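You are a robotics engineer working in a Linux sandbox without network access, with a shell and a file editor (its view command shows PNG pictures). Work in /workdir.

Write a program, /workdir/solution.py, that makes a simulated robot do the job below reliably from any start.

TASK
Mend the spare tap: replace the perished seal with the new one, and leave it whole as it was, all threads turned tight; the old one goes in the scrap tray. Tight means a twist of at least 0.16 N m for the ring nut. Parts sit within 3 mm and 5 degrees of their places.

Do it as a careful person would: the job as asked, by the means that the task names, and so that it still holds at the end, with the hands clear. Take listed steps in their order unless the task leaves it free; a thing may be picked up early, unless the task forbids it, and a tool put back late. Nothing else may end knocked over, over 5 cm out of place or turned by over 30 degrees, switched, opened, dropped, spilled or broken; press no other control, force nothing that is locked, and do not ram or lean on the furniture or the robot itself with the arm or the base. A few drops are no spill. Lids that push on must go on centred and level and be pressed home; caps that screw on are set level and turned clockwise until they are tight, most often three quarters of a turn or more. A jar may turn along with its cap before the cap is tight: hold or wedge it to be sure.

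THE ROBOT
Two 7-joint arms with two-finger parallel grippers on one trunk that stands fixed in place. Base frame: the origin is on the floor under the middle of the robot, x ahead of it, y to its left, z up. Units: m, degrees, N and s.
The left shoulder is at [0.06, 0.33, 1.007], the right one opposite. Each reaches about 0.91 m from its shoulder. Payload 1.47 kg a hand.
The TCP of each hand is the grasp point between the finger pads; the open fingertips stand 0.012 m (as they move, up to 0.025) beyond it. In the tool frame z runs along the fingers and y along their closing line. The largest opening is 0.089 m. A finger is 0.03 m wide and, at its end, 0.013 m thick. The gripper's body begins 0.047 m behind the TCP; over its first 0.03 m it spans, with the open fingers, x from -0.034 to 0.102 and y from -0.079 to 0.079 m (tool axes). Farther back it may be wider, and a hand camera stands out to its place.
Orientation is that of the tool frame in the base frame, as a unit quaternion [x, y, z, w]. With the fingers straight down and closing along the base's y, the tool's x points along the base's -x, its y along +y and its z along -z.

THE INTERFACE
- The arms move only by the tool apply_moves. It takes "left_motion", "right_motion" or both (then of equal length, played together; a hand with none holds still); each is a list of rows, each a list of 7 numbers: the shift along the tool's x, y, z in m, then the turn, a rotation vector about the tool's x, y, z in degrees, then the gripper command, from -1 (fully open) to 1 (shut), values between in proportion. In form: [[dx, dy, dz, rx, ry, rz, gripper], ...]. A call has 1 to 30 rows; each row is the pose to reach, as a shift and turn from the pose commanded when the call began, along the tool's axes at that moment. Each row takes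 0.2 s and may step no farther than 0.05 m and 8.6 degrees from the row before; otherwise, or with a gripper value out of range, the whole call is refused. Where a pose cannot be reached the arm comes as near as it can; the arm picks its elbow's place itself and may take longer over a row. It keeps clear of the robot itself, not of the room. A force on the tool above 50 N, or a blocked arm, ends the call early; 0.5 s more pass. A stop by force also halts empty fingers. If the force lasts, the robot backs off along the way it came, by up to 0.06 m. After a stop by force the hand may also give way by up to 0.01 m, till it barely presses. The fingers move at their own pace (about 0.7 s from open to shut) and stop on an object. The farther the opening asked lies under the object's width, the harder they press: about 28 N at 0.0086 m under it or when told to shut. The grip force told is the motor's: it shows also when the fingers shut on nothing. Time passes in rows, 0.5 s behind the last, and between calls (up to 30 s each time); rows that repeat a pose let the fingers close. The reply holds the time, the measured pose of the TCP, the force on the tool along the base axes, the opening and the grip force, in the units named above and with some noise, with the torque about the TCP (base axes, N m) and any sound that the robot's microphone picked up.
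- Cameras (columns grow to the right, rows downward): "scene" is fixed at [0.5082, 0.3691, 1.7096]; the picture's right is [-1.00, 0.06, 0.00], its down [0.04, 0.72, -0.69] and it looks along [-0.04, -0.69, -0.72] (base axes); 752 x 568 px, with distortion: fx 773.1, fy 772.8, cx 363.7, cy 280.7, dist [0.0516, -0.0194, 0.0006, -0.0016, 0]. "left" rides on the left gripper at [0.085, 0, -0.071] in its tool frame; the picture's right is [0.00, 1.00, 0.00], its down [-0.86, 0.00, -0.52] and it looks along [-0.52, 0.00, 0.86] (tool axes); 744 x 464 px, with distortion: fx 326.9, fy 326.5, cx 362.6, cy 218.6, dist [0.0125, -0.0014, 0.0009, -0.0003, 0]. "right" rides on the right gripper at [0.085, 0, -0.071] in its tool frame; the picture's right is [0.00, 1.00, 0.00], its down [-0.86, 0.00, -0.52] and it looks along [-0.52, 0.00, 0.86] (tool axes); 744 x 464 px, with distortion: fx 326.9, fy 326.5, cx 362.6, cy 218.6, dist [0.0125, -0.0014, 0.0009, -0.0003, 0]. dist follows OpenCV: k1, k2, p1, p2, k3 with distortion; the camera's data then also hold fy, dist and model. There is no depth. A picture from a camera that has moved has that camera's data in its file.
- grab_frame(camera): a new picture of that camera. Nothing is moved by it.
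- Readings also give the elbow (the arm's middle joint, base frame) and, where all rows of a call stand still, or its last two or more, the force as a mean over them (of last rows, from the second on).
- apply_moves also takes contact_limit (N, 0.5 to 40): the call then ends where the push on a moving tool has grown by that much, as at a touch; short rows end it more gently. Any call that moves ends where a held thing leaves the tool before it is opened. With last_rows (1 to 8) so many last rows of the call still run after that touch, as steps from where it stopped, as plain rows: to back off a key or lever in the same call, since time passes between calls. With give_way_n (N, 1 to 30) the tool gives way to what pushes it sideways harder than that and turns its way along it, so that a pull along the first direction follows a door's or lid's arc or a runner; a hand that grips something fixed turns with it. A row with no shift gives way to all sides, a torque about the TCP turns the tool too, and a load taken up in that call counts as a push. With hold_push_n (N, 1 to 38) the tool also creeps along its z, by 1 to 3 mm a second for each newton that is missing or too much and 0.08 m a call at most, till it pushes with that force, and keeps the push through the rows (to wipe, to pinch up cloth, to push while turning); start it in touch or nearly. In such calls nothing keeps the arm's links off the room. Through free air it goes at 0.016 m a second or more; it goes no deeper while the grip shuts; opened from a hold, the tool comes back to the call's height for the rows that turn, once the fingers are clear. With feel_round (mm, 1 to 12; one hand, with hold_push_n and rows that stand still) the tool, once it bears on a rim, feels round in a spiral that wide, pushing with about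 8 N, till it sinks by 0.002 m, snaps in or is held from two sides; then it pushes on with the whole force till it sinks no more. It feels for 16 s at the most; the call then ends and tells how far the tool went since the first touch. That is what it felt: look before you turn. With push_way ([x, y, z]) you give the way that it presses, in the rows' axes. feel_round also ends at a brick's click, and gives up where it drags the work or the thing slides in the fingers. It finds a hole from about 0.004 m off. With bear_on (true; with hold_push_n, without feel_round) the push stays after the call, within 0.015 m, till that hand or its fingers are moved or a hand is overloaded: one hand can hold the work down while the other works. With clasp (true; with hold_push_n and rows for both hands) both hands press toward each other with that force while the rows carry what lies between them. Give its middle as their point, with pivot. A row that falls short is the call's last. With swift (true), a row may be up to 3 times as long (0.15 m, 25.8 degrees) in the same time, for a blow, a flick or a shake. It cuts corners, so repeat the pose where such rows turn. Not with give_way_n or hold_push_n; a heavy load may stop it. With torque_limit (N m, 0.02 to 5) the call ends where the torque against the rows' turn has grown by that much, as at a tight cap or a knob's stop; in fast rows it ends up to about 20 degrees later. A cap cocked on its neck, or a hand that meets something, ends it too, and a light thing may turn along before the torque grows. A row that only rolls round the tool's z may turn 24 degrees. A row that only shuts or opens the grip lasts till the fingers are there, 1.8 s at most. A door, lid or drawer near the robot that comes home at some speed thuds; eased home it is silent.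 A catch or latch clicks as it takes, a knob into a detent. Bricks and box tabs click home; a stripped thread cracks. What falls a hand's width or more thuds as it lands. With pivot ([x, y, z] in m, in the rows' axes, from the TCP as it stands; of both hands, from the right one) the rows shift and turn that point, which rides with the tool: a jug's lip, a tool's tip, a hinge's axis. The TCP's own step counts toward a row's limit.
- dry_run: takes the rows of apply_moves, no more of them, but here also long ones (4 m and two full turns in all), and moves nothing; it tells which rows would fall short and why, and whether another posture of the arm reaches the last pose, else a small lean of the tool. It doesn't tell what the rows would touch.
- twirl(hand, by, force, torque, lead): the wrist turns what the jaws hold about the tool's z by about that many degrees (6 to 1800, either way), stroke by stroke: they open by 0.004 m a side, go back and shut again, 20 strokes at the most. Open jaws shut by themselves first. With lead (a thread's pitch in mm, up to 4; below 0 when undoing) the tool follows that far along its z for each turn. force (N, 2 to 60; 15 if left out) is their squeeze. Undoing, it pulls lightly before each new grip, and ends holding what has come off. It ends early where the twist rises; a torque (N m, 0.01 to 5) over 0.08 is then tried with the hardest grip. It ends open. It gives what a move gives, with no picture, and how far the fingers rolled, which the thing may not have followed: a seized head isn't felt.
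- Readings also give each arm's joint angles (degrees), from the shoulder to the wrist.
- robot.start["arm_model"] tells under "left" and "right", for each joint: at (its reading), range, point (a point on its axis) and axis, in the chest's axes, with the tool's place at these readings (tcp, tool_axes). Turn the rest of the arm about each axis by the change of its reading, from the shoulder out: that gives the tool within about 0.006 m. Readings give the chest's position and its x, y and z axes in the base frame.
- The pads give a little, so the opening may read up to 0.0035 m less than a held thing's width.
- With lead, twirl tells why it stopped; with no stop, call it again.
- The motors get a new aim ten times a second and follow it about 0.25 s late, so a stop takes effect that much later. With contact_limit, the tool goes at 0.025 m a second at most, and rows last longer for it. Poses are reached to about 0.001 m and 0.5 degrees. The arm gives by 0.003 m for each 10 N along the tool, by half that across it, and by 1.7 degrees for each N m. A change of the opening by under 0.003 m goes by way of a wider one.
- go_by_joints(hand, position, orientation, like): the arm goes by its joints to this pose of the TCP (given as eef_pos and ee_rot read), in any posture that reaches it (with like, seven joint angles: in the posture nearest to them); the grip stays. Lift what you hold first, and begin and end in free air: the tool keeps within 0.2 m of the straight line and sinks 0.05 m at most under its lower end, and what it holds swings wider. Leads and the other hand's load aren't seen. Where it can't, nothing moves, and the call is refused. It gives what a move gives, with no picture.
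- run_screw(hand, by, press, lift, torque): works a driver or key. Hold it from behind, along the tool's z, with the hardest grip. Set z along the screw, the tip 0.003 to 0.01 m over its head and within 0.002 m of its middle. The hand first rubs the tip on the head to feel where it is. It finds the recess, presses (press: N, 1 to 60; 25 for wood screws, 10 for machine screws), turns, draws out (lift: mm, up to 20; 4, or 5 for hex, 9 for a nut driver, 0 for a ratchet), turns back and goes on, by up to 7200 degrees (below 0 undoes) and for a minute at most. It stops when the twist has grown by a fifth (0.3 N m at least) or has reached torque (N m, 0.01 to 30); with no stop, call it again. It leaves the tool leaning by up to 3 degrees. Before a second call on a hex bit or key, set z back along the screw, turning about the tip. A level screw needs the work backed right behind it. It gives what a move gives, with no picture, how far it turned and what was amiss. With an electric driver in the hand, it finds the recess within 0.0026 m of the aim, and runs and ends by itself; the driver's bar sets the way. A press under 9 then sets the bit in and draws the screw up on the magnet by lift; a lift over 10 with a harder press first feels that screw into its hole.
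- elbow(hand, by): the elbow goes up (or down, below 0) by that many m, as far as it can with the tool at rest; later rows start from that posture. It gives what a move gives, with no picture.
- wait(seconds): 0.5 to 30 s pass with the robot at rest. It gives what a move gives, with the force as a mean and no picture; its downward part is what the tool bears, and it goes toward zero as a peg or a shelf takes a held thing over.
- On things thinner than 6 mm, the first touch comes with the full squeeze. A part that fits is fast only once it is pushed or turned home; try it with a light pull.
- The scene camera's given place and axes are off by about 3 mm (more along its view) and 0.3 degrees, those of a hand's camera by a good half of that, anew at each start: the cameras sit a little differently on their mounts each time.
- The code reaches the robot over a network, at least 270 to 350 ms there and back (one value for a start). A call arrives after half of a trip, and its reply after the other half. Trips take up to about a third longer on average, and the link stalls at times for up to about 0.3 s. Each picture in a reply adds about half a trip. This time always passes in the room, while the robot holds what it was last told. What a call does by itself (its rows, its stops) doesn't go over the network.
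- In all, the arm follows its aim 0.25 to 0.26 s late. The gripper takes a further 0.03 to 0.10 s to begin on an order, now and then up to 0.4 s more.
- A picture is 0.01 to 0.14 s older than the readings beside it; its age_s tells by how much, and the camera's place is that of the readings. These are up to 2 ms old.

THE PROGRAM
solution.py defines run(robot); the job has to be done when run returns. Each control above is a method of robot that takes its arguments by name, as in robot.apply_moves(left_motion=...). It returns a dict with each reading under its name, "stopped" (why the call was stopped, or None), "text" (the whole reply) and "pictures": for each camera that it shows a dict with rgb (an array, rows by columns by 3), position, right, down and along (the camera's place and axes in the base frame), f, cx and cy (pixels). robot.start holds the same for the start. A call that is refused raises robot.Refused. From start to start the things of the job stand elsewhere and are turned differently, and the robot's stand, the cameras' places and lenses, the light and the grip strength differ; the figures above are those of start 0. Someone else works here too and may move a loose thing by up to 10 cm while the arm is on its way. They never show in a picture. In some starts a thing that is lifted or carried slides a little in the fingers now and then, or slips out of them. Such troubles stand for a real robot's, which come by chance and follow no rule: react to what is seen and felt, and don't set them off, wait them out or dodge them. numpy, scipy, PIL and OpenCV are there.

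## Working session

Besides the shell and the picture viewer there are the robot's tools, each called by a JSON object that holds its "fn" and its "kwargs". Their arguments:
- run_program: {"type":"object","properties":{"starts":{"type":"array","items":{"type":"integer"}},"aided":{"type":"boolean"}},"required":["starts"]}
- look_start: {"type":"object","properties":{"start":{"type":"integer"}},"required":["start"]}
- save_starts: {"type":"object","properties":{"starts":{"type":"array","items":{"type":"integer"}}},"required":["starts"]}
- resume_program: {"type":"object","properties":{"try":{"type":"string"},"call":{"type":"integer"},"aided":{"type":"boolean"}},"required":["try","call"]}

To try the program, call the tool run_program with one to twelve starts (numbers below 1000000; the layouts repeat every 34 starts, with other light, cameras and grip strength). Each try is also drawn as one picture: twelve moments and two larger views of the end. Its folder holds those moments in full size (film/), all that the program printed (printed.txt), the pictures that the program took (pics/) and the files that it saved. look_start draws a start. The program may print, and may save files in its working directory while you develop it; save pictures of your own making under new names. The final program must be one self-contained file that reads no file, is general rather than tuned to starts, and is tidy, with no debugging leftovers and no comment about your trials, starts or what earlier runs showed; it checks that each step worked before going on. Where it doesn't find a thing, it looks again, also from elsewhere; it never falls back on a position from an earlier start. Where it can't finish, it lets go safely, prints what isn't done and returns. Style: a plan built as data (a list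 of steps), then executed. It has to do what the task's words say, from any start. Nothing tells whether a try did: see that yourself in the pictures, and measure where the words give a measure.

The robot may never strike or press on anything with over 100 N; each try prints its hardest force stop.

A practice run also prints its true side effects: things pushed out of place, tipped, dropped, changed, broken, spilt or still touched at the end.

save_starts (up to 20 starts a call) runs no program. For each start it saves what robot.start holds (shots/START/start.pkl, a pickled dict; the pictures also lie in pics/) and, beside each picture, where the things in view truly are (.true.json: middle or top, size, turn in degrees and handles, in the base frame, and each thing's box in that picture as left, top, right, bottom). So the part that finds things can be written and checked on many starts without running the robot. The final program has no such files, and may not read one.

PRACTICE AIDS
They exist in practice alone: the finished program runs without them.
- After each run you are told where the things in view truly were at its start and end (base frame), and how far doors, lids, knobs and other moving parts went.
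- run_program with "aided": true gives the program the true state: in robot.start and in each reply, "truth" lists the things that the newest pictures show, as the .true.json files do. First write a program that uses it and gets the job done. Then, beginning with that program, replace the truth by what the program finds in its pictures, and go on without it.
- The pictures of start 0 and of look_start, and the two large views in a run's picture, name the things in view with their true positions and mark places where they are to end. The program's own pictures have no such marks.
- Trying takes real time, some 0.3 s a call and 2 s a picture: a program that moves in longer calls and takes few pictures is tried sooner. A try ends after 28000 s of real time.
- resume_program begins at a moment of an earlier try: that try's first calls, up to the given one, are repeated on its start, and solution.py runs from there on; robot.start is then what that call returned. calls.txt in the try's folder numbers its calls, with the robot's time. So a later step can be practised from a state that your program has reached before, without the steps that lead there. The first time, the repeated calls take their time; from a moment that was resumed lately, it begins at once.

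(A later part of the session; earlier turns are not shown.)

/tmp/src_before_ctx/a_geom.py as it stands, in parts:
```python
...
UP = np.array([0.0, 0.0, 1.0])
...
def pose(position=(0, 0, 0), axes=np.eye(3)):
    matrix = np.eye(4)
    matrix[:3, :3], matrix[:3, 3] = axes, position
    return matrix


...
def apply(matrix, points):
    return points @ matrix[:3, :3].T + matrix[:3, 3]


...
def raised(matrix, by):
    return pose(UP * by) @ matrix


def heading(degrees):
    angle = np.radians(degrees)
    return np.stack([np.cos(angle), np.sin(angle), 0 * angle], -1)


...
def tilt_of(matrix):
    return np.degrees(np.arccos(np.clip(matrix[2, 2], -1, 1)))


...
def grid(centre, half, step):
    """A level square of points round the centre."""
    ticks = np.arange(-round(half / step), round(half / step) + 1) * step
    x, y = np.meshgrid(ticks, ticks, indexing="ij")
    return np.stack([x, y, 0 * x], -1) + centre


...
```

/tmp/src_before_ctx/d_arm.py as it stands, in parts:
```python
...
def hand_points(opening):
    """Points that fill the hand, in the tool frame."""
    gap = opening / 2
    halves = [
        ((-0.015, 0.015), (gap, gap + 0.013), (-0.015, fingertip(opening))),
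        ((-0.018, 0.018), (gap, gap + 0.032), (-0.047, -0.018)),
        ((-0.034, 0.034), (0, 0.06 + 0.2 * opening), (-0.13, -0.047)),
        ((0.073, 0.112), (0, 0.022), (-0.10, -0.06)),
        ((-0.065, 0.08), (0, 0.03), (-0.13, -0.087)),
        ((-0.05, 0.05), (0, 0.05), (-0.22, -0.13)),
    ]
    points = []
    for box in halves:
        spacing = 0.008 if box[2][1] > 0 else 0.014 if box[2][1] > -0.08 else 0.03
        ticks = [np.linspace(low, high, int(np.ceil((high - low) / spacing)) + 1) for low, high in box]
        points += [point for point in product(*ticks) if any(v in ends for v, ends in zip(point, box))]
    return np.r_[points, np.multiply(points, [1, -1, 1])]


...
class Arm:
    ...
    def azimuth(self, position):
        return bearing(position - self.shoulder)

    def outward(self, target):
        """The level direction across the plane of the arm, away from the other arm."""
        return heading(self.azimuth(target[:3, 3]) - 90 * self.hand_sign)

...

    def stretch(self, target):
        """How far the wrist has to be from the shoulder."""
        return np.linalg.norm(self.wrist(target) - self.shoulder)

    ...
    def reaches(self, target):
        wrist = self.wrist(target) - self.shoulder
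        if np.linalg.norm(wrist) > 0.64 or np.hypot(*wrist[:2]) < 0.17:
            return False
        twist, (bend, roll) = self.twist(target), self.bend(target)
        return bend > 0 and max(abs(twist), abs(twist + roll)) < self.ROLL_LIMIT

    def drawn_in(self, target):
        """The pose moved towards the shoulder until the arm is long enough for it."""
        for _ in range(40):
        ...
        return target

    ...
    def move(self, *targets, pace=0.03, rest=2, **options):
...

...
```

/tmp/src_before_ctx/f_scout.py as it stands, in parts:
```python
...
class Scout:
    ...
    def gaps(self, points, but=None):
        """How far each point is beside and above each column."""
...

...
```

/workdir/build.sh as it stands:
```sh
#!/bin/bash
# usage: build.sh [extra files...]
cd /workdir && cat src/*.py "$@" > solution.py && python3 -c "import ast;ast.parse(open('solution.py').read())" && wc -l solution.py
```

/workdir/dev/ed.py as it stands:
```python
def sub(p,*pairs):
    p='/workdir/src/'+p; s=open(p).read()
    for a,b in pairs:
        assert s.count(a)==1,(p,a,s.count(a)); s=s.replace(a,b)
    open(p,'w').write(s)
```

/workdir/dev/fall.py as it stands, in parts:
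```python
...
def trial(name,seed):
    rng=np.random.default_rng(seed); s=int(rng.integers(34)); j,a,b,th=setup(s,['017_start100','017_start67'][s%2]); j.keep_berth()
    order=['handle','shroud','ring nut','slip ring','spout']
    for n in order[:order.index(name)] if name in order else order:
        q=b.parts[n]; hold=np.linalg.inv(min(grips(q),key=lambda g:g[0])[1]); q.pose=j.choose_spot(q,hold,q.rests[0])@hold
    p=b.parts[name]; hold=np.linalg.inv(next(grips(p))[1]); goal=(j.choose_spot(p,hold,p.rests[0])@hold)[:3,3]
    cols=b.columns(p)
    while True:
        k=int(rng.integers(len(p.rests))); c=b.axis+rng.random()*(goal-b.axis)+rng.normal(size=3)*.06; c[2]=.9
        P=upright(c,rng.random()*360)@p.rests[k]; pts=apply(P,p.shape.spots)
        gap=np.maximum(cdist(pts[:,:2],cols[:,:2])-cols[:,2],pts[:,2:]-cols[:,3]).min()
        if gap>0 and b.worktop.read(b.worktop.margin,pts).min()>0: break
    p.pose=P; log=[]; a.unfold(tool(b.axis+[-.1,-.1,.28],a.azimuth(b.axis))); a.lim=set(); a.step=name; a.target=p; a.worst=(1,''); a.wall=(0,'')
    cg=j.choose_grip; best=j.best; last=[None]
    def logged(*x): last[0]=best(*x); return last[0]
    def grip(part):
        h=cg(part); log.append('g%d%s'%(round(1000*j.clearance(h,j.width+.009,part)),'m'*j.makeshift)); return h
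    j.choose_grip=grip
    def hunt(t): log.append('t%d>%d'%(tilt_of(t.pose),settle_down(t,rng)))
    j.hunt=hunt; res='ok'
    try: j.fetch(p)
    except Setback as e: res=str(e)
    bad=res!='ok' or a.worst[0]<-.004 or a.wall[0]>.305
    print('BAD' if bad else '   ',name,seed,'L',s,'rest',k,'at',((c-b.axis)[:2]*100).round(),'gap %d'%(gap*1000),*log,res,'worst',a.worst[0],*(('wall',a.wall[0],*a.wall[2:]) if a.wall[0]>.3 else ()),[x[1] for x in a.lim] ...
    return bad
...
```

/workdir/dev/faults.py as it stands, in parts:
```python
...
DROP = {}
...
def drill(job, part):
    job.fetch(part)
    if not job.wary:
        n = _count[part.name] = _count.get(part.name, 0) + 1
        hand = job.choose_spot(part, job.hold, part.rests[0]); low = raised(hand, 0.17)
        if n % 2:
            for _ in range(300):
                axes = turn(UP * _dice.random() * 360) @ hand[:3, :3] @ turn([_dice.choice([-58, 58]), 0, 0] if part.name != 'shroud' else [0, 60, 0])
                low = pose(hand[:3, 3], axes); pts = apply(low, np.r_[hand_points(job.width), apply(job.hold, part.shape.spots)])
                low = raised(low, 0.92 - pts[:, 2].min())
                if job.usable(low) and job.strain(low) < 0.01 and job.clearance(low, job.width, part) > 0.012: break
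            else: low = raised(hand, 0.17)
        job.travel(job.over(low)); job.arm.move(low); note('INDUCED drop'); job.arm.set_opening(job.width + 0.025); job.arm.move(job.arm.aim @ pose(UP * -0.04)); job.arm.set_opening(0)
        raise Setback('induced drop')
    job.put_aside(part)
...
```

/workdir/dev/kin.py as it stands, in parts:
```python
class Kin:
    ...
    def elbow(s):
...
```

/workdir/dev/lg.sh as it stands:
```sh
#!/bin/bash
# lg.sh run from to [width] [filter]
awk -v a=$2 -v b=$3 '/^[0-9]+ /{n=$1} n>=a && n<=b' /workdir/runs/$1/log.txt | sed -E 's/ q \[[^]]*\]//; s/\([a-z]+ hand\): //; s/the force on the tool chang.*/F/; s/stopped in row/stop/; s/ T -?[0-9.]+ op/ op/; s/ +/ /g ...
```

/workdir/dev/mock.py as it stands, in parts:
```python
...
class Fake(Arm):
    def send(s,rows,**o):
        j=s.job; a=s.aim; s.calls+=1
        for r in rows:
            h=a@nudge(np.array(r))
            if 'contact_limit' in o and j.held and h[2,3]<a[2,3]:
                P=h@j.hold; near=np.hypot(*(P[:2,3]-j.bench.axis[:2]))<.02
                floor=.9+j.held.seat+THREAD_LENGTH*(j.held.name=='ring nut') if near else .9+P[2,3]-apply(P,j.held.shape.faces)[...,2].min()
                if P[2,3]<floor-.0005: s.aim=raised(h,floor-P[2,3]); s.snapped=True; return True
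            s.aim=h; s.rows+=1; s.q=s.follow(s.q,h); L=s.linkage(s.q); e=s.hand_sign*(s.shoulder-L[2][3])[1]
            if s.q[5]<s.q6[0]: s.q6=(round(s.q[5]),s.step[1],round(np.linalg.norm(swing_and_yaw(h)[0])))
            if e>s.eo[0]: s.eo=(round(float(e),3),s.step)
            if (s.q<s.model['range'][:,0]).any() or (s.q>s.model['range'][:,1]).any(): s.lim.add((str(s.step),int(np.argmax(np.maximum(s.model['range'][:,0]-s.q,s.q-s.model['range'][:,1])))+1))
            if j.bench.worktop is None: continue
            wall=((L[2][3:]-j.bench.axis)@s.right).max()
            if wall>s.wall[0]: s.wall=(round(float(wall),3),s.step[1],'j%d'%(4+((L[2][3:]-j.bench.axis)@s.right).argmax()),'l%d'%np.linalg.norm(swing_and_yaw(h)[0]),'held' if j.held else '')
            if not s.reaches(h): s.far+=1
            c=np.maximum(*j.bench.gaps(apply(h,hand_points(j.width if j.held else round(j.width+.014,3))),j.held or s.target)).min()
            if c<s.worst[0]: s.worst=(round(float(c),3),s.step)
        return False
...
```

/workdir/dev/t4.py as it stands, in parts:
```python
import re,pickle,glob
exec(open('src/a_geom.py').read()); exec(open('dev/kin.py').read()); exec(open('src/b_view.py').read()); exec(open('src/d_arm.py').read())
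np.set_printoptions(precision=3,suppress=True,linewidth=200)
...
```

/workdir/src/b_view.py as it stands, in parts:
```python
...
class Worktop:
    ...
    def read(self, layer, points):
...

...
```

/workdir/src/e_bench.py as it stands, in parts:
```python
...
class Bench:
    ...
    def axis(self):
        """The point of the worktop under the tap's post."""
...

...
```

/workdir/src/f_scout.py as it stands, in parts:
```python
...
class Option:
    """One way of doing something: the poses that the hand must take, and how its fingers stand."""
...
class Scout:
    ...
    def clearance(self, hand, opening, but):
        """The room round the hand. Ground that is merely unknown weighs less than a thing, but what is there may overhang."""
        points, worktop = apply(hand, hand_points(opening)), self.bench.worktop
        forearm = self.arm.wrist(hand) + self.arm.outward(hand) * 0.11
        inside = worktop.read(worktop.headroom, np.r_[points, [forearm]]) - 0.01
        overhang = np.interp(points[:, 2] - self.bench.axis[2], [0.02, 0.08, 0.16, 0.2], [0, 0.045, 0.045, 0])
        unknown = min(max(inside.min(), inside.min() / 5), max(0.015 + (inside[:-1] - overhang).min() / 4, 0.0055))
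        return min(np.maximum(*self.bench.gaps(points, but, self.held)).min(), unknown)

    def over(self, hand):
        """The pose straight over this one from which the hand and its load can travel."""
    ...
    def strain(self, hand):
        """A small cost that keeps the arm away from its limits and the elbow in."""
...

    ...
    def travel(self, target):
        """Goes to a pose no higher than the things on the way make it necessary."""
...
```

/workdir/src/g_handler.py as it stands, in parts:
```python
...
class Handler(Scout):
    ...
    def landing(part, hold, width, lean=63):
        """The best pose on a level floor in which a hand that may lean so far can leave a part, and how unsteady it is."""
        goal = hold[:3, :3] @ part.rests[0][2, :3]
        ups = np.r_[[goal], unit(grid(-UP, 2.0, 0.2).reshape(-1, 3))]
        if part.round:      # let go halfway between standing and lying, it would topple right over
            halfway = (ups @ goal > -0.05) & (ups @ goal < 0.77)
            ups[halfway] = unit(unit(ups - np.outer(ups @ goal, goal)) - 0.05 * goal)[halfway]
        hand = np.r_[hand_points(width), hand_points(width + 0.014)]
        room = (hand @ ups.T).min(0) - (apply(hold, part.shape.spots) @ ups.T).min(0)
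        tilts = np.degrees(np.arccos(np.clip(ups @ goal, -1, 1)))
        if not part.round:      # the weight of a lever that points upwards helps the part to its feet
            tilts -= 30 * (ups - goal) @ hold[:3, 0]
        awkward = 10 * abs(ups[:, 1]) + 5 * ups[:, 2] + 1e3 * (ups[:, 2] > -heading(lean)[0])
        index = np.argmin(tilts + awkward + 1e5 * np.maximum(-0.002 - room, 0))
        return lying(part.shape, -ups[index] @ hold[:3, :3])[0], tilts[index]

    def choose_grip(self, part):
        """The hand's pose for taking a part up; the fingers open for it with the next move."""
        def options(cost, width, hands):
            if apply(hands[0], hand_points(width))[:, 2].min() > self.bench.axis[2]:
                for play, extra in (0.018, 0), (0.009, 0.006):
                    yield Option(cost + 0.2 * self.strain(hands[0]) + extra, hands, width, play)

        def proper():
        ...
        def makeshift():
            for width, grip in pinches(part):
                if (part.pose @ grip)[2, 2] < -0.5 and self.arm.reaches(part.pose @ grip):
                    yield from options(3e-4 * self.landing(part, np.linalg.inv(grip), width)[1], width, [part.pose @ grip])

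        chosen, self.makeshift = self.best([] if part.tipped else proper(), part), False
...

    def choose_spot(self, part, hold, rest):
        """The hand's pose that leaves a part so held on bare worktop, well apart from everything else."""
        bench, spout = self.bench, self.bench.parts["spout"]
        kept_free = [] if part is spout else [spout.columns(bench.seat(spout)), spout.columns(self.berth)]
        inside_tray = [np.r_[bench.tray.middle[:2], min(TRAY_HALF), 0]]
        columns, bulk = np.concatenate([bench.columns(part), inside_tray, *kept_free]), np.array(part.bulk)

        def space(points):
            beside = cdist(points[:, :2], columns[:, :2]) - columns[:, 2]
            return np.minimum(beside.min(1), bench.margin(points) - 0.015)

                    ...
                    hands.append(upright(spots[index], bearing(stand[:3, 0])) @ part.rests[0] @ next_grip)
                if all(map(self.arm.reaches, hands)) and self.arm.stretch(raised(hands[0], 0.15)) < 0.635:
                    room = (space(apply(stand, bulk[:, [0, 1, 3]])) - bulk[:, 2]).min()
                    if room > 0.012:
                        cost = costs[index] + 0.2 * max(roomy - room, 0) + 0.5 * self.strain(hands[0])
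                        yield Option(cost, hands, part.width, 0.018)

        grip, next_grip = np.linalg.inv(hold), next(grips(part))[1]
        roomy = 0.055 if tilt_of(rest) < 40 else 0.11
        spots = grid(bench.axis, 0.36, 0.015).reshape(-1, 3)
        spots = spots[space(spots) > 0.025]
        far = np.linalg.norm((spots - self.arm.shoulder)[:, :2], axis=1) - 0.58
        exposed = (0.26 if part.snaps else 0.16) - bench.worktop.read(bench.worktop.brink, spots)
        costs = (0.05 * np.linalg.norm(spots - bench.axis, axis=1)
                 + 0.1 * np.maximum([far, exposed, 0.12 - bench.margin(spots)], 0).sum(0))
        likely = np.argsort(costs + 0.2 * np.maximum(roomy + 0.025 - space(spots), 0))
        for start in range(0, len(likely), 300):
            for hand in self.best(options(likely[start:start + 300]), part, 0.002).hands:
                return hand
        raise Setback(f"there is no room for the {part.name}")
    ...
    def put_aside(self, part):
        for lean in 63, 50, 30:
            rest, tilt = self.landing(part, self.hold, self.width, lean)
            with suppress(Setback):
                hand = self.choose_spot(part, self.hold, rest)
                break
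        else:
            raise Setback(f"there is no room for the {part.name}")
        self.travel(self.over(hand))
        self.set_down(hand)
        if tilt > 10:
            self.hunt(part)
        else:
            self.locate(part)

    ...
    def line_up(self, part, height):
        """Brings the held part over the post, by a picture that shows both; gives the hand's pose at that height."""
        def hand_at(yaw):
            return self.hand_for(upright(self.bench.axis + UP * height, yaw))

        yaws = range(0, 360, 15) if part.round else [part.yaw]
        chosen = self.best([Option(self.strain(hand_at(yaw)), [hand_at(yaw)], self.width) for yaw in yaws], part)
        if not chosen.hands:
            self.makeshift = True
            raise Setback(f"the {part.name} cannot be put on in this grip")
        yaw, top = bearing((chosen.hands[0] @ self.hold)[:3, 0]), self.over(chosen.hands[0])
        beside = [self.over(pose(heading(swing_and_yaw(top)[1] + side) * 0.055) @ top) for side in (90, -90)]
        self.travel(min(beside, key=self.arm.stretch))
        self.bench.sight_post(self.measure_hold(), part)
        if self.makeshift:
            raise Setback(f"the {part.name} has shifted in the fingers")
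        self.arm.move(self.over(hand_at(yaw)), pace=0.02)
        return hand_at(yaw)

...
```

```bash
cd /workdir; python3 - <<'E'
exec(open('/workdir/dev/ed.py').read())
sub('d_arm.py',("((-0.05, 0.05), (0, 0.05), (-0.22, -0.13)),","((-0.05, 0.05), (0, 0.05), (-0.29, -0.13)),"),
('''    def stretch(self, target):''','''    def forearm(self, target):
        """Points on the forearm's axis, from the wrist on; it rises towards the elbow."""
        wrist = self.wrist(target)
        return wrist + np.outer([0, 0.07, 0.14], UP * 0.4 - heading(self.azimuth(wrist)))

    def stretch(self, target):'''))
sub('f_scout.py',('''        forearm = self.arm.wrist(hand) + self.arm.outward(hand) * 0.11
        inside = worktop.read(worktop.headroom, np.r_[points, [forearm]]) - 0.01
''','''        forearm = self.arm.forearm(hand)
        inside = worktop.read(worktop.headroom, np.r_[points, [forearm[0] + self.arm.outward(hand) * 0.11]]) - 0.01
'''),
('''        return min(np.maximum(*self.bench.gaps(points, but, self.held)).min(), unknown)''',
'''        gaps = np.maximum(*self.bench.gaps(np.r_[forearm, points], but, self.held)).min(1)
        return min(gaps[:len(forearm)].min() - 0.075, gaps.min(), unknown)'''))
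sub('g_handler.py',('''        if not part.round:      # the weight of a lever that points upwards helps the part to its feet
            tilts -= 30 * (ups - goal) @ hold[:3, 0]
''','''        if not part.round:      # a lever that points upwards pulls the part to its feet; failing that, it goes on its side
            tilts -= 30 * (ups - goal) @ hold[:3, 0]
            sides = np.array([hold[:3, :3] @ rest[2, :3] for rest in part.rests[1:3]])
            tilts = np.where(tilts < 45, tilts, 60 + cdist(ups, sides).min(1) * 60)
'''),
('''            if apply(hands[0], hand_points(width))[:, 2].min() > self.bench.axis[2]:
                for play, extra in (0.018, 0), (0.009, 0.006):
                    yield Option(cost + 0.2 * self.strain(hands[0]) + extra, hands, width, play)
''','''            if sunk(hands[0], width) < 0:
                for play, extra in (0.018, 0), (0.009, 0.006):
                    yield Option(cost + 0.2 * self.strain(hands[0]) + extra, hands, width, play)
'''),
('''        def options(cost, width, hands):
''','''        def sunk(hand, width):
            return self.bench.axis[2] - apply(hand, hand_points(width))[:, 2].min()

        def options(cost, width, hands):
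'''),
('''                if (part.pose @ grip)[2, 2] < -0.5 and self.arm.reaches(part.pose @ grip):
                    yield from options(3e-4 * self.landing(part, np.linalg.inv(grip), width)[1], width, [part.pose @ grip])
''','''                hand = part.pose @ grip
                if hand[2, 2] < -0.5 and self.arm.reaches(hand) and sunk(hand, width) < 0.006:
                    rise = max(sunk(hand, width) + 0.001, 0)
                    doubt = self.landing(part, np.linalg.inv(raised(hand, rise)) @ part.pose, width)[1]
                    yield from options(3e-4 * doubt + rise, width, [raised(hand, rise)])
'''),
('''    def choose_spot(self, part, hold, rest):
        """The hand's pose that leaves a part so held on bare worktop, well apart from everything else."""''',
'''    def choose_spot(self, part, hold, rest, unsteady=False):
        """The hand's pose that leaves a part so held on bare worktop, well apart from everything else."""'''),
('''        roomy = 0.055 if tilt_of(rest) < 40 else 0.11
        spots = grid(bench.axis, 0.36, 0.015).reshape(-1, 3)
        spots = spots[space(spots) > 0.025]
''','''        roomy = 0.11 if unsteady else 0.055
        spots = grid(bench.axis, 0.36, 0.015).reshape(-1, 3)
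        spots = spots[(space(spots) > 0.025) & (bench.worktop.read(bench.worktop.brink, spots) > 0.12 * unsteady)]
'''),
('''            rest, tilt = self.landing(part, self.hold, self.width, lean)
            with suppress(Setback):
                hand = self.choose_spot(part, self.hold, rest)
''','''            rest, doubt = self.landing(part, self.hold, self.width, lean)
            with suppress(Setback):
                hand = self.choose_spot(part, self.hold, rest, unsteady=doubt > 10)
'''),
("        if tilt > 10:\n","        if doubt > 10:\n"))
sub('../dev/faults.py',("job.travel(job.over(low)); job.arm.move(low);","low = job.arm.drawn_in(raised(low, 0.04)); low = raised(low, -0.04); job.travel(job.over(low)); job.arm.move(low);"),
("job.arm.move(job.arm.aim @ pose(UP * -0.04))","job.arm.move(job.arm.drawn_in(job.arm.aim @ pose(UP * -0.04)))"))
E
export OMP_NUM_THREADS=1 OPENBLAS_NUM_THREADS=1; (timeout 280 python3 dev/fall.py spout 3 10 > /tmp/fA.txt 2>&1 &) ; timeout 280 python3 dev/fall.py handle 0 13 > /tmp/fB.txt 2>&1; cat /tmp/fA.txt /tmp/fB.txt | cut -c1-200
```

```text
BAD spout 3 L 27 rest 2 at [-4. 22.] gap 113 g11m t45>2 g15m t48>2 g8m t45>2 g13m t48>2 g18m t42>0 the spout will not stand upright worst 0.006 wall 0.339 j7 l20  
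    spout 4 L 24 rest 3 at [17.  9.] gap 13 g13m t128>2 g15m t90>2 g12m t89>2 g1m t36>0 g12 ok worst 0.001 
BAD spout 5 L 22 rest 3 at [ 4. 12.] gap 54 g18m t92>2 g16m t35>0 g15 ok worst 0.007 wall 0.309 j5 l62  
    spout 6 L 15 rest 2 at [ 4. 15.] gap 38 g12m t32>0 g12 ok worst 0.001 
BAD spout 7 L 32 rest 2 at [5. 5.] gap 10 g-12m t25>0 g17 ok worst -0.014 
BAD handle 0 L 28 rest 2 at [  4. -25.] gap 5 g17m t27>0 g13 ok worst -0.0 wall 0.341 j7 l0  
BAD handle 1 L 16 rest 2 at [ 13. -10.] gap 6 g-4m t35>0 g17 ok worst -0.002 wall 0.329 j7 l0 held 
    handle 2 L 28 rest 0 at [  9. -16.] gap 29 g11 ok worst 0.008 
BAD handle 3 L 27 rest 3 at [-3. 19.] gap 31 g9m t107>1 g13m t37>0 g9 ok worst 0.001 wall 0.348 j7 l4  
    handle 4 L 24 rest 4 at [16.  4.] gap 44 g5 ok worst 0.011 
BAD handle 5 L 22 rest 2 at [5. 9.] gap 6 g-10m t37>0 g18 ok worst -0.01 wall 0.329 j7 l0 held 
BAD handle 6 L 15 rest 2 at [-11.  -3.] gap 44 g16m t27>0 g13 ok worst -0.001 wall 0.341 j7 l0  
BAD handle 7 L 32 rest 3 at [  3. -20.] gap 11 g20m t94>1 g16m t37>0 g17 ok worst 0.014 wall 0.33 j7 l4  
    handle 8 L 24 rest 2 at [10.  8.] gap 42 g16m t47>2 g-2m t45>0 g6 ok worst 0.009 
    handle 9 L 14 rest 4 at [15.  5.] gap 41 g6 ok worst 0.01 
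    handle 10 L 26 rest 2 at [14. -6.] gap 48 g18m t35>0 g15 ok worst 0.018 
    handle 11 L 4 rest 0 at [14. -5.] gap 51 g13 ok worst 0.023 
BAD handle 12 L 20 rest 1 at [ 17. -12.] gap 72 g10m t37>0 g13 ok worst 0.012 wall 0.332 j5 l62  
bad 7
```

```bash
cd /workdir; sed -i 's/spots) > 0.12 \* unsteady/spots) > 0.09 * unsteady/' src/g_handler.py; sed -i 's/a.wall\[0\]>.305/a.wall[0]>.37/' dev/fall.py; pkill -f fall.py; export OMP_NUM_THREADS=1 OPENBLAS_NUM_THREADS=1; (timeout 250 python3 dev/mock.py 13 14 15 16 12 3 > /tmp/mockA.txt 2>&1 &) ; timeout 250 python3 dev/mock.py 30 31 32 33 24 > /tmp/mockB.txt 2>&1; sleep 20; cat /tmp/mockA.txt /tmp/mockB.txt | sed 's/tucks.*wall/wall/; s/worst (0.001, (.put_on., \[.handle.\]))//' | cut -c1-260
```

```text
13 rows 1495 far 0 wall (0.3, ['slip ring'], 'j7', 'l0', 'held')   t 33.8 ['l55@-103', 'l25@8']
14 rows 1467 far 5 wall (0.208, ['old seal'], 'j7', 'l10', '')   t 33.0 ['l54@-46', 'l45@-107']
15 rows 1520 far 0 wall (0.345, ['slip ring'], 'j7', 'l0', 'held')   t 31.8 ['l55@-103', 'l24@-68']
16 rows 1436 far 0 wall (0.271, ['shroud'], 'j7', 'l0', 'held')   t 29.1 ['l54@-50', 'l24@-77']
12 rows 1455 far 0 wall (0.299, ['handle'], 'j7', 'l0', 'held')   t 36.0 ['l54@-57', 'l24@18']
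30 rows 1387 far 0 wall (0.192, ['old seal'], 'j4', 'l35', 'held')   t 32.6 ['l54@-50', 'l25@-16']
31 rows 1527 far 0 wall (0.285, ['slip ring'], 'j7', 'l0', 'held')   t 34.8 ['l55@-100', 'l25@12']
32 rows 1459 far 0 wall (0.245, ['shroud'], 'j4', 'l0', 'held')   t 25.1 ['l54@-53', 'l45@-114']
33 rows 1437 far 0 wall (0.3, ['ring nut'], 'j7', 'l0', 'held')   t 27.5 ['l55@-44', 'l25@4']
24 rows 1483 far 0 wall (0.196, ['old seal'], 'j7', 'l35', 'held')   t 47.3 [('take', 'slip ring', 6), 'l55@124', 'l35@56', ('put_', 'slip ring', 6)]
```

```bash
cd /workdir; export OMP_NUM_THREADS=1 OPENBLAS_NUM_THREADS=1; sed -i 's/if not s.reaches(h): s.far+=1/if not s.reaches(h): s.far+=1; print("   far",s.step,h[:3,3],round(s.stretch(h),3),s.bend(h).round(),round(s.twist(h)),s.q.round())/' dev/mock.py; python3 dev/mock.py 14 | cut -c1-200; cat > dev/faultlist.py <<'E'
AIM = {}; SKEW = {}; AGAIN = {}; DROP = {}
DRILL = {236: [("take the handle off", None, 0), ("take the handle off", "handle", 3)], 237: [("take the handle off", None, 0), ("take the handle off", "handle", 3)]}
E
./build.sh dev/hooks.py dev/faults.py
```

```text
   far ('put_on', ['handle']) [ 0.49   -0.265   1.1031] 0.497 [57. -0.] 171 [  -0.   -8.    8.  103.    1.   85. -172.]
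   far ('put_on', ['handle']) [ 0.49   -0.265   1.1031] 0.497 [57.  0.] 171 [  -0.   -8.    8.  103.    1.   85. -172.]
   far ('put_on', ['handle']) [ 0.49   -0.265   1.1031] 0.497 [57.  0.] 171 [  -0.   -8.    8.  103.    1.   85. -172.]
   far ('put_on', ['handle']) [ 0.49   -0.265   1.1031] 0.497 [57.  0.] 171 [  -0.   -8.    8.  103.    1.   85. -172.]
   far ('put_on', ['handle']) [ 0.49   -0.2467  1.1031] 0.499 [57.  0.] 169 [   1.   -8.   10.  103.    1.   85. -170.]
14 rows 1467 far 5 tucks 3 elbow 0.025 q6 (46, ['old seal'], 55) wall (0.208, ['old seal'], 'j7', 'l10', '')  worst (0.001, ('put_on', ['handle'])) t 45.2 ['l54@-46', 'l45@-107']
1919 solution.py
```

```bash
cd /workdir; python3 - <<'E'
exec(open('/workdir/dev/ed.py').read())
sub('g_handler.py',("self.travel(min(beside, key=self.arm.stretch))","self.travel(min(beside, key=lambda hand: (not self.arm.reaches(hand), self.arm.stretch(hand))))"))
E
./build.sh dev/hooks.py dev/faults.py
```

```text
1919 solution.py
```

{"fn": "run_program", "kwargs": {"starts": [236,237,252,262,251], "aided": true}}

```text
start 236: the program ran to its end; ended at 556 s after 181 calls; force stops 0; side effects: mx lever was dropped, not set down; picture: runs/043_start236/film.png
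truly, at the start (base frame, m): new seal middle [0.543, -0.25, 0.904], turned -178.0 degrees; swivel spout middle [0.59, -0.046, 1.0], turned -90.0 degrees; slip ring middle [0.59, -0.109, 1.014], turned -90.0 degrees; tap shroud middle [0.59, -0.11, 1.036], turned -90.0 degrees; tap handle middle [0.556, -0.11, 1.07], turned -90.0 degrees; perished seal middle [0.59, -0.11, 0.964], turned -90.0 degrees; scrap top [0.517, -0.374, 0.904], turned -40.0 degrees; scrap tray middle [0.517, -0.374, 0.911], turned -40.0 degrees
truly, at the end (base frame, m): new seal middle [0.543, -0.252, 0.904], turned 179.0 degrees; swivel spout middle [0.59, -0.046, 1.0], turned -90.0 degrees; slip ring middle [0.59, -0.109, 1.014], turned -90.0 degrees; tap shroud middle [0.59, -0.11, 1.036], turned -90.0 degrees; tap handle middle [0.706, -0.218, 0.917], turned 73.0 degrees; perished seal middle [0.59, -0.11, 0.964], turned -90.0 degrees; scrap top [0.517, -0.374, 0.904], turned -40.0 degrees; scrap tray middle [0.517, -0.374, 0.911], turned -40.0 degrees
truly, parts that move: kettle switch turns from 0 (shut) to 14 (open) degrees: 0 at the start, 0 to 0 on the way, 0 at the end; kitchen scale tare button slides from 0 (shut) to 2 (open) mm: -0 at the start, -0 to -0 on the way, -0 at the end
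#42 Setback (drill handle): induced drop
#106 Setback (drill handle): induced drop
#158 Setback (drill handle): induced drop
#181 The tap is mended.

start 237: the program ran to its end; ended at 607 s after 208 calls; force stops 0; side effects: none; picture: runs/043_start237/film.png
truly, at the start (base frame, m): new seal middle [0.561, -0.353, 0.904], turned 134.0 degrees; swivel spout middle [0.54, 0.004, 1.0], turned -90.0 degrees; slip ring middle [0.54, -0.059, 1.014], turned -90.0 degrees; tap shroud middle [0.54, -0.06, 1.036], turned -90.0 degrees; tap handle middle [0.506, -0.06, 1.07], turned -90.0 degrees; perished seal middle [0.54, -0.06, 0.964], turned -90.0 degrees; scrap top [0.581, -0.234, 0.904], turned -77.0 degrees
truly, at the end (base frame, m): new seal middle [0.561, -0.353, 0.904], turned 134.0 degrees; swivel spout middle [0.54, 0.004, 1.0], turned -90.0 degrees; slip ring middle [0.54, -0.059, 1.014], turned -90.0 degrees; tap shroud middle [0.54, -0.06, 1.036], turned -90.0 degrees; tap handle middle [0.61, -0.04, 0.915], turned -84.0 degrees; perished seal middle [0.54, -0.06, 0.964], turned -90.0 degrees; scrap top [0.581, -0.234, 0.904], turned -77.0 degrees; scrap tray middle [0.581, -0.234, 0.911], turned -77.0 degrees
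truly, parts that move: kettle switch turns from 0 (shut) to 14 (open) degrees: 0 at the start, 0 to 0 on the way, 0 at the end; kettle lid turns from 0 (shut) to 82 (open) degrees: -0 at the start, -0 to -0 on the way, -0 at the end; kitchen scale tare button slides from 0 (shut) to 2 (open) mm: -0 at the start, -0 to -0 on the way, -0 at the end
#42 Setback (drill handle): induced drop
#120 Setback (drill handle): induced drop
#132 Setback (drill handle): something is in the way of the handle
#141 Setback (drill handle): something is in the way of the handle
#150 Setback (drill handle): something is in the way of the handle
#159 Setback (drill handle): something is in the way of the handle
#168 Setback (drill handle): something is in the way of the handle
#177 Setback (drill handle): something is in the way of the handle
#186 Setback (drill handle): something is in the way of the handle
#195 Setback (drill handle): something is in the way of the handle
#204 Setback (drill handle): something is in the way of the handle
#208 Not done: drill handle; drill handle; take the hand away

start 252: the program ran to its end; ended at 871 s after 329 calls; force stops 0; side effects: none; picture: runs/043_start252/film.png
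truly, at the start (base frame, m): new seal middle [0.55, -0.128, 0.904], turned -130.0 degrees; swivel spout middle [0.49, -0.146, 1.0], turned -90.0 degrees; slip ring middle [0.49, -0.209, 1.014], turned -90.0 degrees; tap shroud middle [0.49, -0.21, 1.036], turned -90.0 degrees; tap handle middle [0.456, -0.21, 1.07], turned -90.0 degrees; perished seal middle [0.49, -0.21, 0.964], turned -90.0 degrees; scrap top [0.552, -0.441, 0.904], turned 143.0 degrees
truly, at the end (base frame, m): new seal middle [0.489, -0.21, 0.964], turned -136.0 degrees; swivel spout middle [0.491, -0.146, 1.0], turned -92.0 degrees; slip ring middle [0.489, -0.21, 1.014], turned 42.0 degrees; tap shroud middle [0.49, -0.21, 1.036], turned -14.0 degrees; tap handle middle [0.456, -0.21, 1.07], turned -90.0 degrees; perished seal middle [0.554, -0.441, 0.908], turned -178.0 degrees; scrap top [0.552, -0.442, 0.904], turned 142.0 degrees; scrap tray middle [0.552, -0.442, 0.911], turned 142.0 degrees
truly, parts that move: kettle lid turns from 0 (shut) to 82 (open) degrees: -0 at the start, -0 to -0 on the way, -0 at the end; kettle switch turns from 0 (shut) to 14 (open) degrees: 0 at the start, 0 to 0 on the way, 0 at the end; kitchen scale tare button slides from 0 (shut) to 2 (open) mm: -0 at the start, -0 to -0 on the way, -0 at the end; middle cupboard drawer slides from 0 (shut) to 473 (open) mm: 0 at the start, 0 to 0 on the way, 0 at the end
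#208 Setback (put the ring nut back): the fingers missed the ring nut
#329 The tap is mended.

start 262: the program ran to its end; ended at 904 s after 360 calls; force stops 0; side effects: none; picture: runs/043_start262/film.png
truly, at the start (base frame, m): new seal middle [0.581, 0.156, 0.904], turned 8.0 degrees; swivel spout middle [0.485, 0.349, 1.0], turned -45.0 degrees; slip ring middle [0.53, 0.305, 1.014], turned -45.0 degrees; tap shroud middle [0.53, 0.304, 1.036], turned -45.0 degrees; tap handle middle [0.506, 0.28, 1.07], turned -45.0 degrees; perished seal middle [0.53, 0.304, 0.964], turned -45.0 degrees; scrap top [0.704, 0.201, 0.904], turned -27.0 degrees
truly, at the end (base frame, m): new seal middle [0.53, 0.304, 0.964], turned 10.0 degrees; swivel spout middle [0.486, 0.349, 1.0], turned -46.0 degrees; slip ring middle [0.53, 0.304, 1.014], turned -39.0 degrees; tap shroud middle [0.53, 0.304, 1.036], turned 15.0 degrees; tap handle middle [0.507, 0.28, 1.07], turned -45.0 degrees; perished seal middle [0.704, 0.2, 0.908], turned -120.0 degrees; scrap top [0.705, 0.201, 0.904], turned -27.0 degrees
truly, parts that move: kettle lid turns from 0 (shut) to 82 (open) degrees: -0 at the start, -0 to -0 on the way, -0 at the end; kettle switch turns from 0 (shut) to 14 (open) degrees: 0 at the start, 0 to 0 on the way, 0 at the end; kitchen scale tare button slides from 0 (shut) to 2 (open) mm: -0 at the start, -0 to -0 on the way, -0 at the end; middle cupboard drawer slides from 0 (shut) to 473 (open) mm: 0 at the start, 0 to 0 on the way, 0 at the end; left pan cupboard door turns from 0 (shut) to 108 (open) degrees: 0 at the start, 0 to 0 on the way, 0 at the end; right pan cupboard door turns from 0 (shut) to 108 (open) degrees: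 0 at the start, 0 to 0 on the way, 0 at the end
#115 Setback (undo the ring nut): the ring nut catches on the post
#232 Setback (put the ring nut back): the fingers missed the ring nut
#360 The tap is mended.

start 251: the program ran to its end; ended at 946 s after 372 calls; force stops 0; side effects: none; picture: runs/043_start251/film.png
truly, at the start (base frame, m): new seal middle [0.43, -0.372, 0.904], turned 158.0 degrees; swivel spout middle [0.49, -0.046, 1.0], turned -90.0 degrees; slip ring middle [0.49, -0.109, 1.014], turned -90.0 degrees; tap shroud middle [0.49, -0.11, 1.036], turned -90.0 degrees; tap handle middle [0.456, -0.11, 1.07], turned -90.0 degrees; perished seal middle [0.49, -0.11, 0.964], turned -90.0 degrees; scrap top [0.561, -0.273, 0.904], turned -77.0 degrees; kitchen scale tare button middle [0.744, 0.085, 0.919], slid to -0.0 (shut 0.0, open 0.002); kettle lid middle [0.841, -0.136, 1.115], turned to -0.0 degrees (shut 0.0, open 82.0)
truly, at the end (base frame, m): new seal middle [0.49, -0.11, 0.964], turned -179.0 degrees; swivel spout middle [0.49, -0.047, 1.0], turned -90.0 degrees; slip ring middle [0.489, -0.11, 1.014], turned -3.0 degrees; tap shroud middle [0.49, -0.11, 1.036], turned -105.0 degrees; tap handle middle [0.456, -0.11, 1.07], turned -90.0 degrees; perished seal middle [0.559, -0.273, 0.908], turned 2.0 degrees; scrap top [0.562, -0.273, 0.904], turned -77.0 degrees; scrap tray middle [0.562, -0.273, 0.911], turned -77.0 degrees
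truly, parts that move: kitchen scale tare button slides from 0 (shut) to 2 (open) mm: -0 at the start, -0 to -0 on the way, -0 at the end; kettle lid turns from 0 (shut) to 82 (open) degrees: -0 at the start, -0 to -0 on the way, -0 at the end; kettle switch turns from 0 (shut) to 14 (open) degrees: 0 at the start, 0 to 0 on the way, 0 at the end; middle cupboard drawer slides from 0 (shut) to 473 (open) mm: 0 at the start, 0 to 0 on the way, 0 at the end
#94 Setback (undo the ring nut): the ring nut slipped out of the fingers
#124 Setback (undo the ring nut): the ring nut touches down too early
#231 Setback (put the slip ring back): stopped in row 10 (right hand): the held thing left the tool; the commanded pose is now the meas
#372 The tap is mended.
```

```bash
cd /workdir; dev/lg.sh 043_start252 201 222 150; echo; dev/lg.sh 043_start262 225 240 150; echo; dev/lg.sh 043_start262 100 122 150
```

```text
201 6 [0.4913 -0.2119 1.0973] y75 l0 F [0. -0.2 -0.2] op 0.062
202 p36 sight slip ring [0.4904 -0.2092 1.0104] t0 y0.0 [0.52 0.92 0.66 0.89] err [0.4 0.8 -0.6] T1
STEP put the ring nut back 0
203 13 [0.4582 -0.3442 1.0033] y-0 l1 F [0.3 -0.1 0.] op 0.0634
204 p37 sight ring nut [0.4594 -0.3458 0.8992] t0 y149.8 [0.83 0.74 1. 1.12] err [-0.6 -0.8 -0.8] T0
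205 4 [0.4592 -0.3456 1.0036] y-0 l0 F [0.2 0.1 0.] op 0.0634
206 2 [0.4594 -0.3453 0.97] y-0 l0 F [0.7 -0.1 0.9] op 0.0634
207 14 c [0.4601 -0.3471 0.9265] y-0 l0 F [-0.1 -0.2 -0.2] op 0.0634
208 1 [0.4601 -0.3469 0.9257] y-0 l0 F [0.1 0. -0.3] op 0.0
!! Setback (put the ring nut back): the fingers missed the ring nut
STEP put the ring nut back 1
209 1 [0.4602 -0.3469 0.9257] y-0 l0 F [-0.1 -0.1 0.2] op 0.0605
210 6 [0.4588 -0.3463 1.0043] y-0 l0 F [-0.1 0. 0.5] op 0.0605
211 p38 sight ring nut [0.4586 -0.3517 0.8993] t0 y149.8 [0.08 0. 1. 0.03] err [57.6 -64.7 -0.7] T0
212 11 [0.4173 -0.3193 1.0777] y-30 l20 F [-0.2 0. 0.2] op 0.0605
213 p39
214 21 [0.4593 -0.3323 1.0834] y90 l0 F [-0.2 0.2 0.3] op 0.0605
215 p40 sight ring nut [0.4013 -0.2873 0.899] t0 y0.0 [0.81 0.81 1. 1.13] err [0.3 -0.3 -1.] T0
216 21 [0.4107 -0.2941 1.0337] y-74 l0 F [0.3 0.3 0.4] op 0.0641
217 7 [0.4007 -0.288 1.0056] y-105 l0 F [0.1 -0.1 -0.2] op 0.0641
218 p41 sight ring nut [0.4011 -0.2869 0.8991] t0 y0.0 [0.76 1. 1. 1.16] err [0.1 0.1 -0.9] T0
219 4 [0.4014 -0.2873 1.0047] y-105 l0 F [-0.2 0.2 -0.1] op 0.0641
220 2 [0.4009 -0.2863 0.971] y-105 l0 F [0.3 0.5 0.4] op 0.0641
221 14 c [0.4017 -0.2864 0.9252] y-105 l0 F [0. 0.3 0.3] op 0.0641
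222 1 [0.4018 -0.2865 0.9253] y-105 l0 F [0.2 0. 0.3] op 0.0452

225 6 [0.5312 0.3036 1.0982] y-0 l0 F [-0. -0.2 0.1] op 0.0617
226 p36 sight slip ring [0.5303 0.3043 1.0099] t0 y0.0 [0.52 0.91 0.67 0.88] err [0.3 0.3 -1.1] T2
STEP put the ring nut back 0
227 17 [0.6817 0.3029 1.0014] y-107 l0 F [-0. -0. -0.] op 0.0634
228 p37 sight ring nut [0.6802 0.3033 0.8983] t0 y73.0 [0.8 1. 1. 1.2] err [0.2 0.3 -1.7] T0
229 4 [0.681 0.3037 1.0005] y-107 l0 F [-0. 0. -0.] op 0.0634
230 2 [0.6794 0.3036 0.9695] y-107 l0 F [-0.2 -0.5 -0.3] op 0.0634
231 14 c [0.681 0.3035 0.9236] y-107 l0 F [-0.1 0.3 -0.1] op 0.0634
232 1 [0.6809 0.3034 0.9243] y-107 l0 F [-0. 0.1 1.] op 0.0
!! Setback (put the ring nut back): the fingers missed the ring nut
STEP put the ring nut back 1
233 1 [0.6807 0.3042 0.9242] y-107 l0 F [0.2 -0. 0.3] op 0.0599
234 6 [0.6804 0.3033 1.0002] y-107 l0 F [0. -0.2 0.2] op 0.0599
235 p38 sight ring nut [0.6894 0.3046 0.8989] t0 y73.0 [0.07 0. 1. 0.03] err [-64.6 5.6 -1.1] T0
236 19 [0.6298 0.3039 1.0773] y0 l20 F [-0.3 0.2 0.2] op 0.0599
237 p39
238 6 [0.5711 0.3045 1.1028] y-0 l40 F [-0.3 -0.2 -0.1] op 0.0599
239 p40 sight ring nut [0.7544 0.2985 0.8994] t0 y0.0 [0.74 1. 1. 1.14] err [0.4 -0.5 -0.6] T0
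240 13 [0.7524 0.2973 1.0036] y45 l30 F [0.4 0.1 0.1] op 0.0637

100 16 c [0.5314 0.3037 1.0611] y164 l0 F [0. 0.2 -0.3] op 0.0457 stop 3 F
101 5 c [0.5314 0.3037 1.0611] y164 l0 F [0.8 0.2 0.2] op 0.0457 stop 3 F
102 9 c [0.5314 0.3038 1.0611] y164 l0 F [-0.6 -0.5 -0.6] op 0.0457 stop 3 F
103 9 c [0.5314 0.3037 1.0611] y164 l0 F [-1.1 0.1 1.] op 0.0457 stop 3 F
 touches [0.027 0.]
104 3 [0.5314 0.3037 1.0611] y164 l0 F [-0. -0.1 -0.2] op 0.0457
105 9 c [0.5314 0.3037 1.0611] y164 l0 F [0.1 0.2 -0.6] op 0.0457 stop 3 F
106 8 c [0.5314 0.3038 1.0611] y164 l0 F [0.2 -1. 0.2] op 0.0457 stop 3 F
 touches [0. -0.0963]
107 3 [0.5314 0.3037 1.0611] y164 l0 F [-0.4 -0.2 -0.3] op 0.0457
108 16 c [0.5314 0.3037 1.0611] y164 l0 F [-0.8 -0.7 -1.4] op 0.0457 stop 3 F
109 5 c [0.5314 0.3037 1.0611] y164 l0 F [0. -0.7 0.8] op 0.0457 stop 4 F
110 9 c [0.5314 0.3038 1.0611] y164 l0 F [0. 0.4 -0.4] op 0.0457 stop 2 F
111 9 c [0.5314 0.3037 1.0611] y164 l0 F [-0.5 -0.5 0.9] op 0.0457 stop 3 F
 touches [0.0222 -0.0049]
112 3 [0.5314 0.3037 1.0611] y164 l0 F [-0. 0. 0.3] op 0.0457
113 9 c [0.5314 0.3037 1.0611] y164 l0 F [0.3 1.5 0.8] op 0.0457 stop 3 F
114 9 c [0.5314 0.3037 1.0611] y164 l0 F [-0.3 0.4 0.6] op 0.0457 stop 3 F
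 touches [0.0173 0.0173]
115 3 [0.5314 0.3037 1.0611] y164 l0 F [0.1 -0.4 0.] op 0.0457
!! Setback (undo the ring nut): the ring nut catches on the post
STEP undo the ring nut 1
116 16 c [0.5322 0.3035 1.1009] y164 l0 F [-0. 0.3 -0.5] op 0.0457
117 p13 sight ring nut [0.5335 0.3035 1.0643] t2 y-25.0 [0.55 0.73 1. 0.84] err [2.3 -0.5 -2.7] T0
 hold ring nut [-1.3 0.3 10.8] [-0.5 -1.9 0.] True
118 3 [0.5315 0.3036 1.1123] y164 l0 F [-0. -0.1 -0.6] op 0.0457
119 23 [0.6243 0.3037 1.0632] y3 l1 F [-0.6 -0.8 -0.1] op 0.045
120 17 [0.6796 0.3035 1.0117] y-98 l2 F [0.1 0.1 -0.7] op 0.045
121 3 [0.6798 0.3049 0.9537] y-98 l2 F [0.7 0.4 -0.2] op 0.045
122 9 c [0.6803 0.3045 0.9336] y-98 l2 F [-0.2 -0.9 0.] op 0.045 stop 8 F
```

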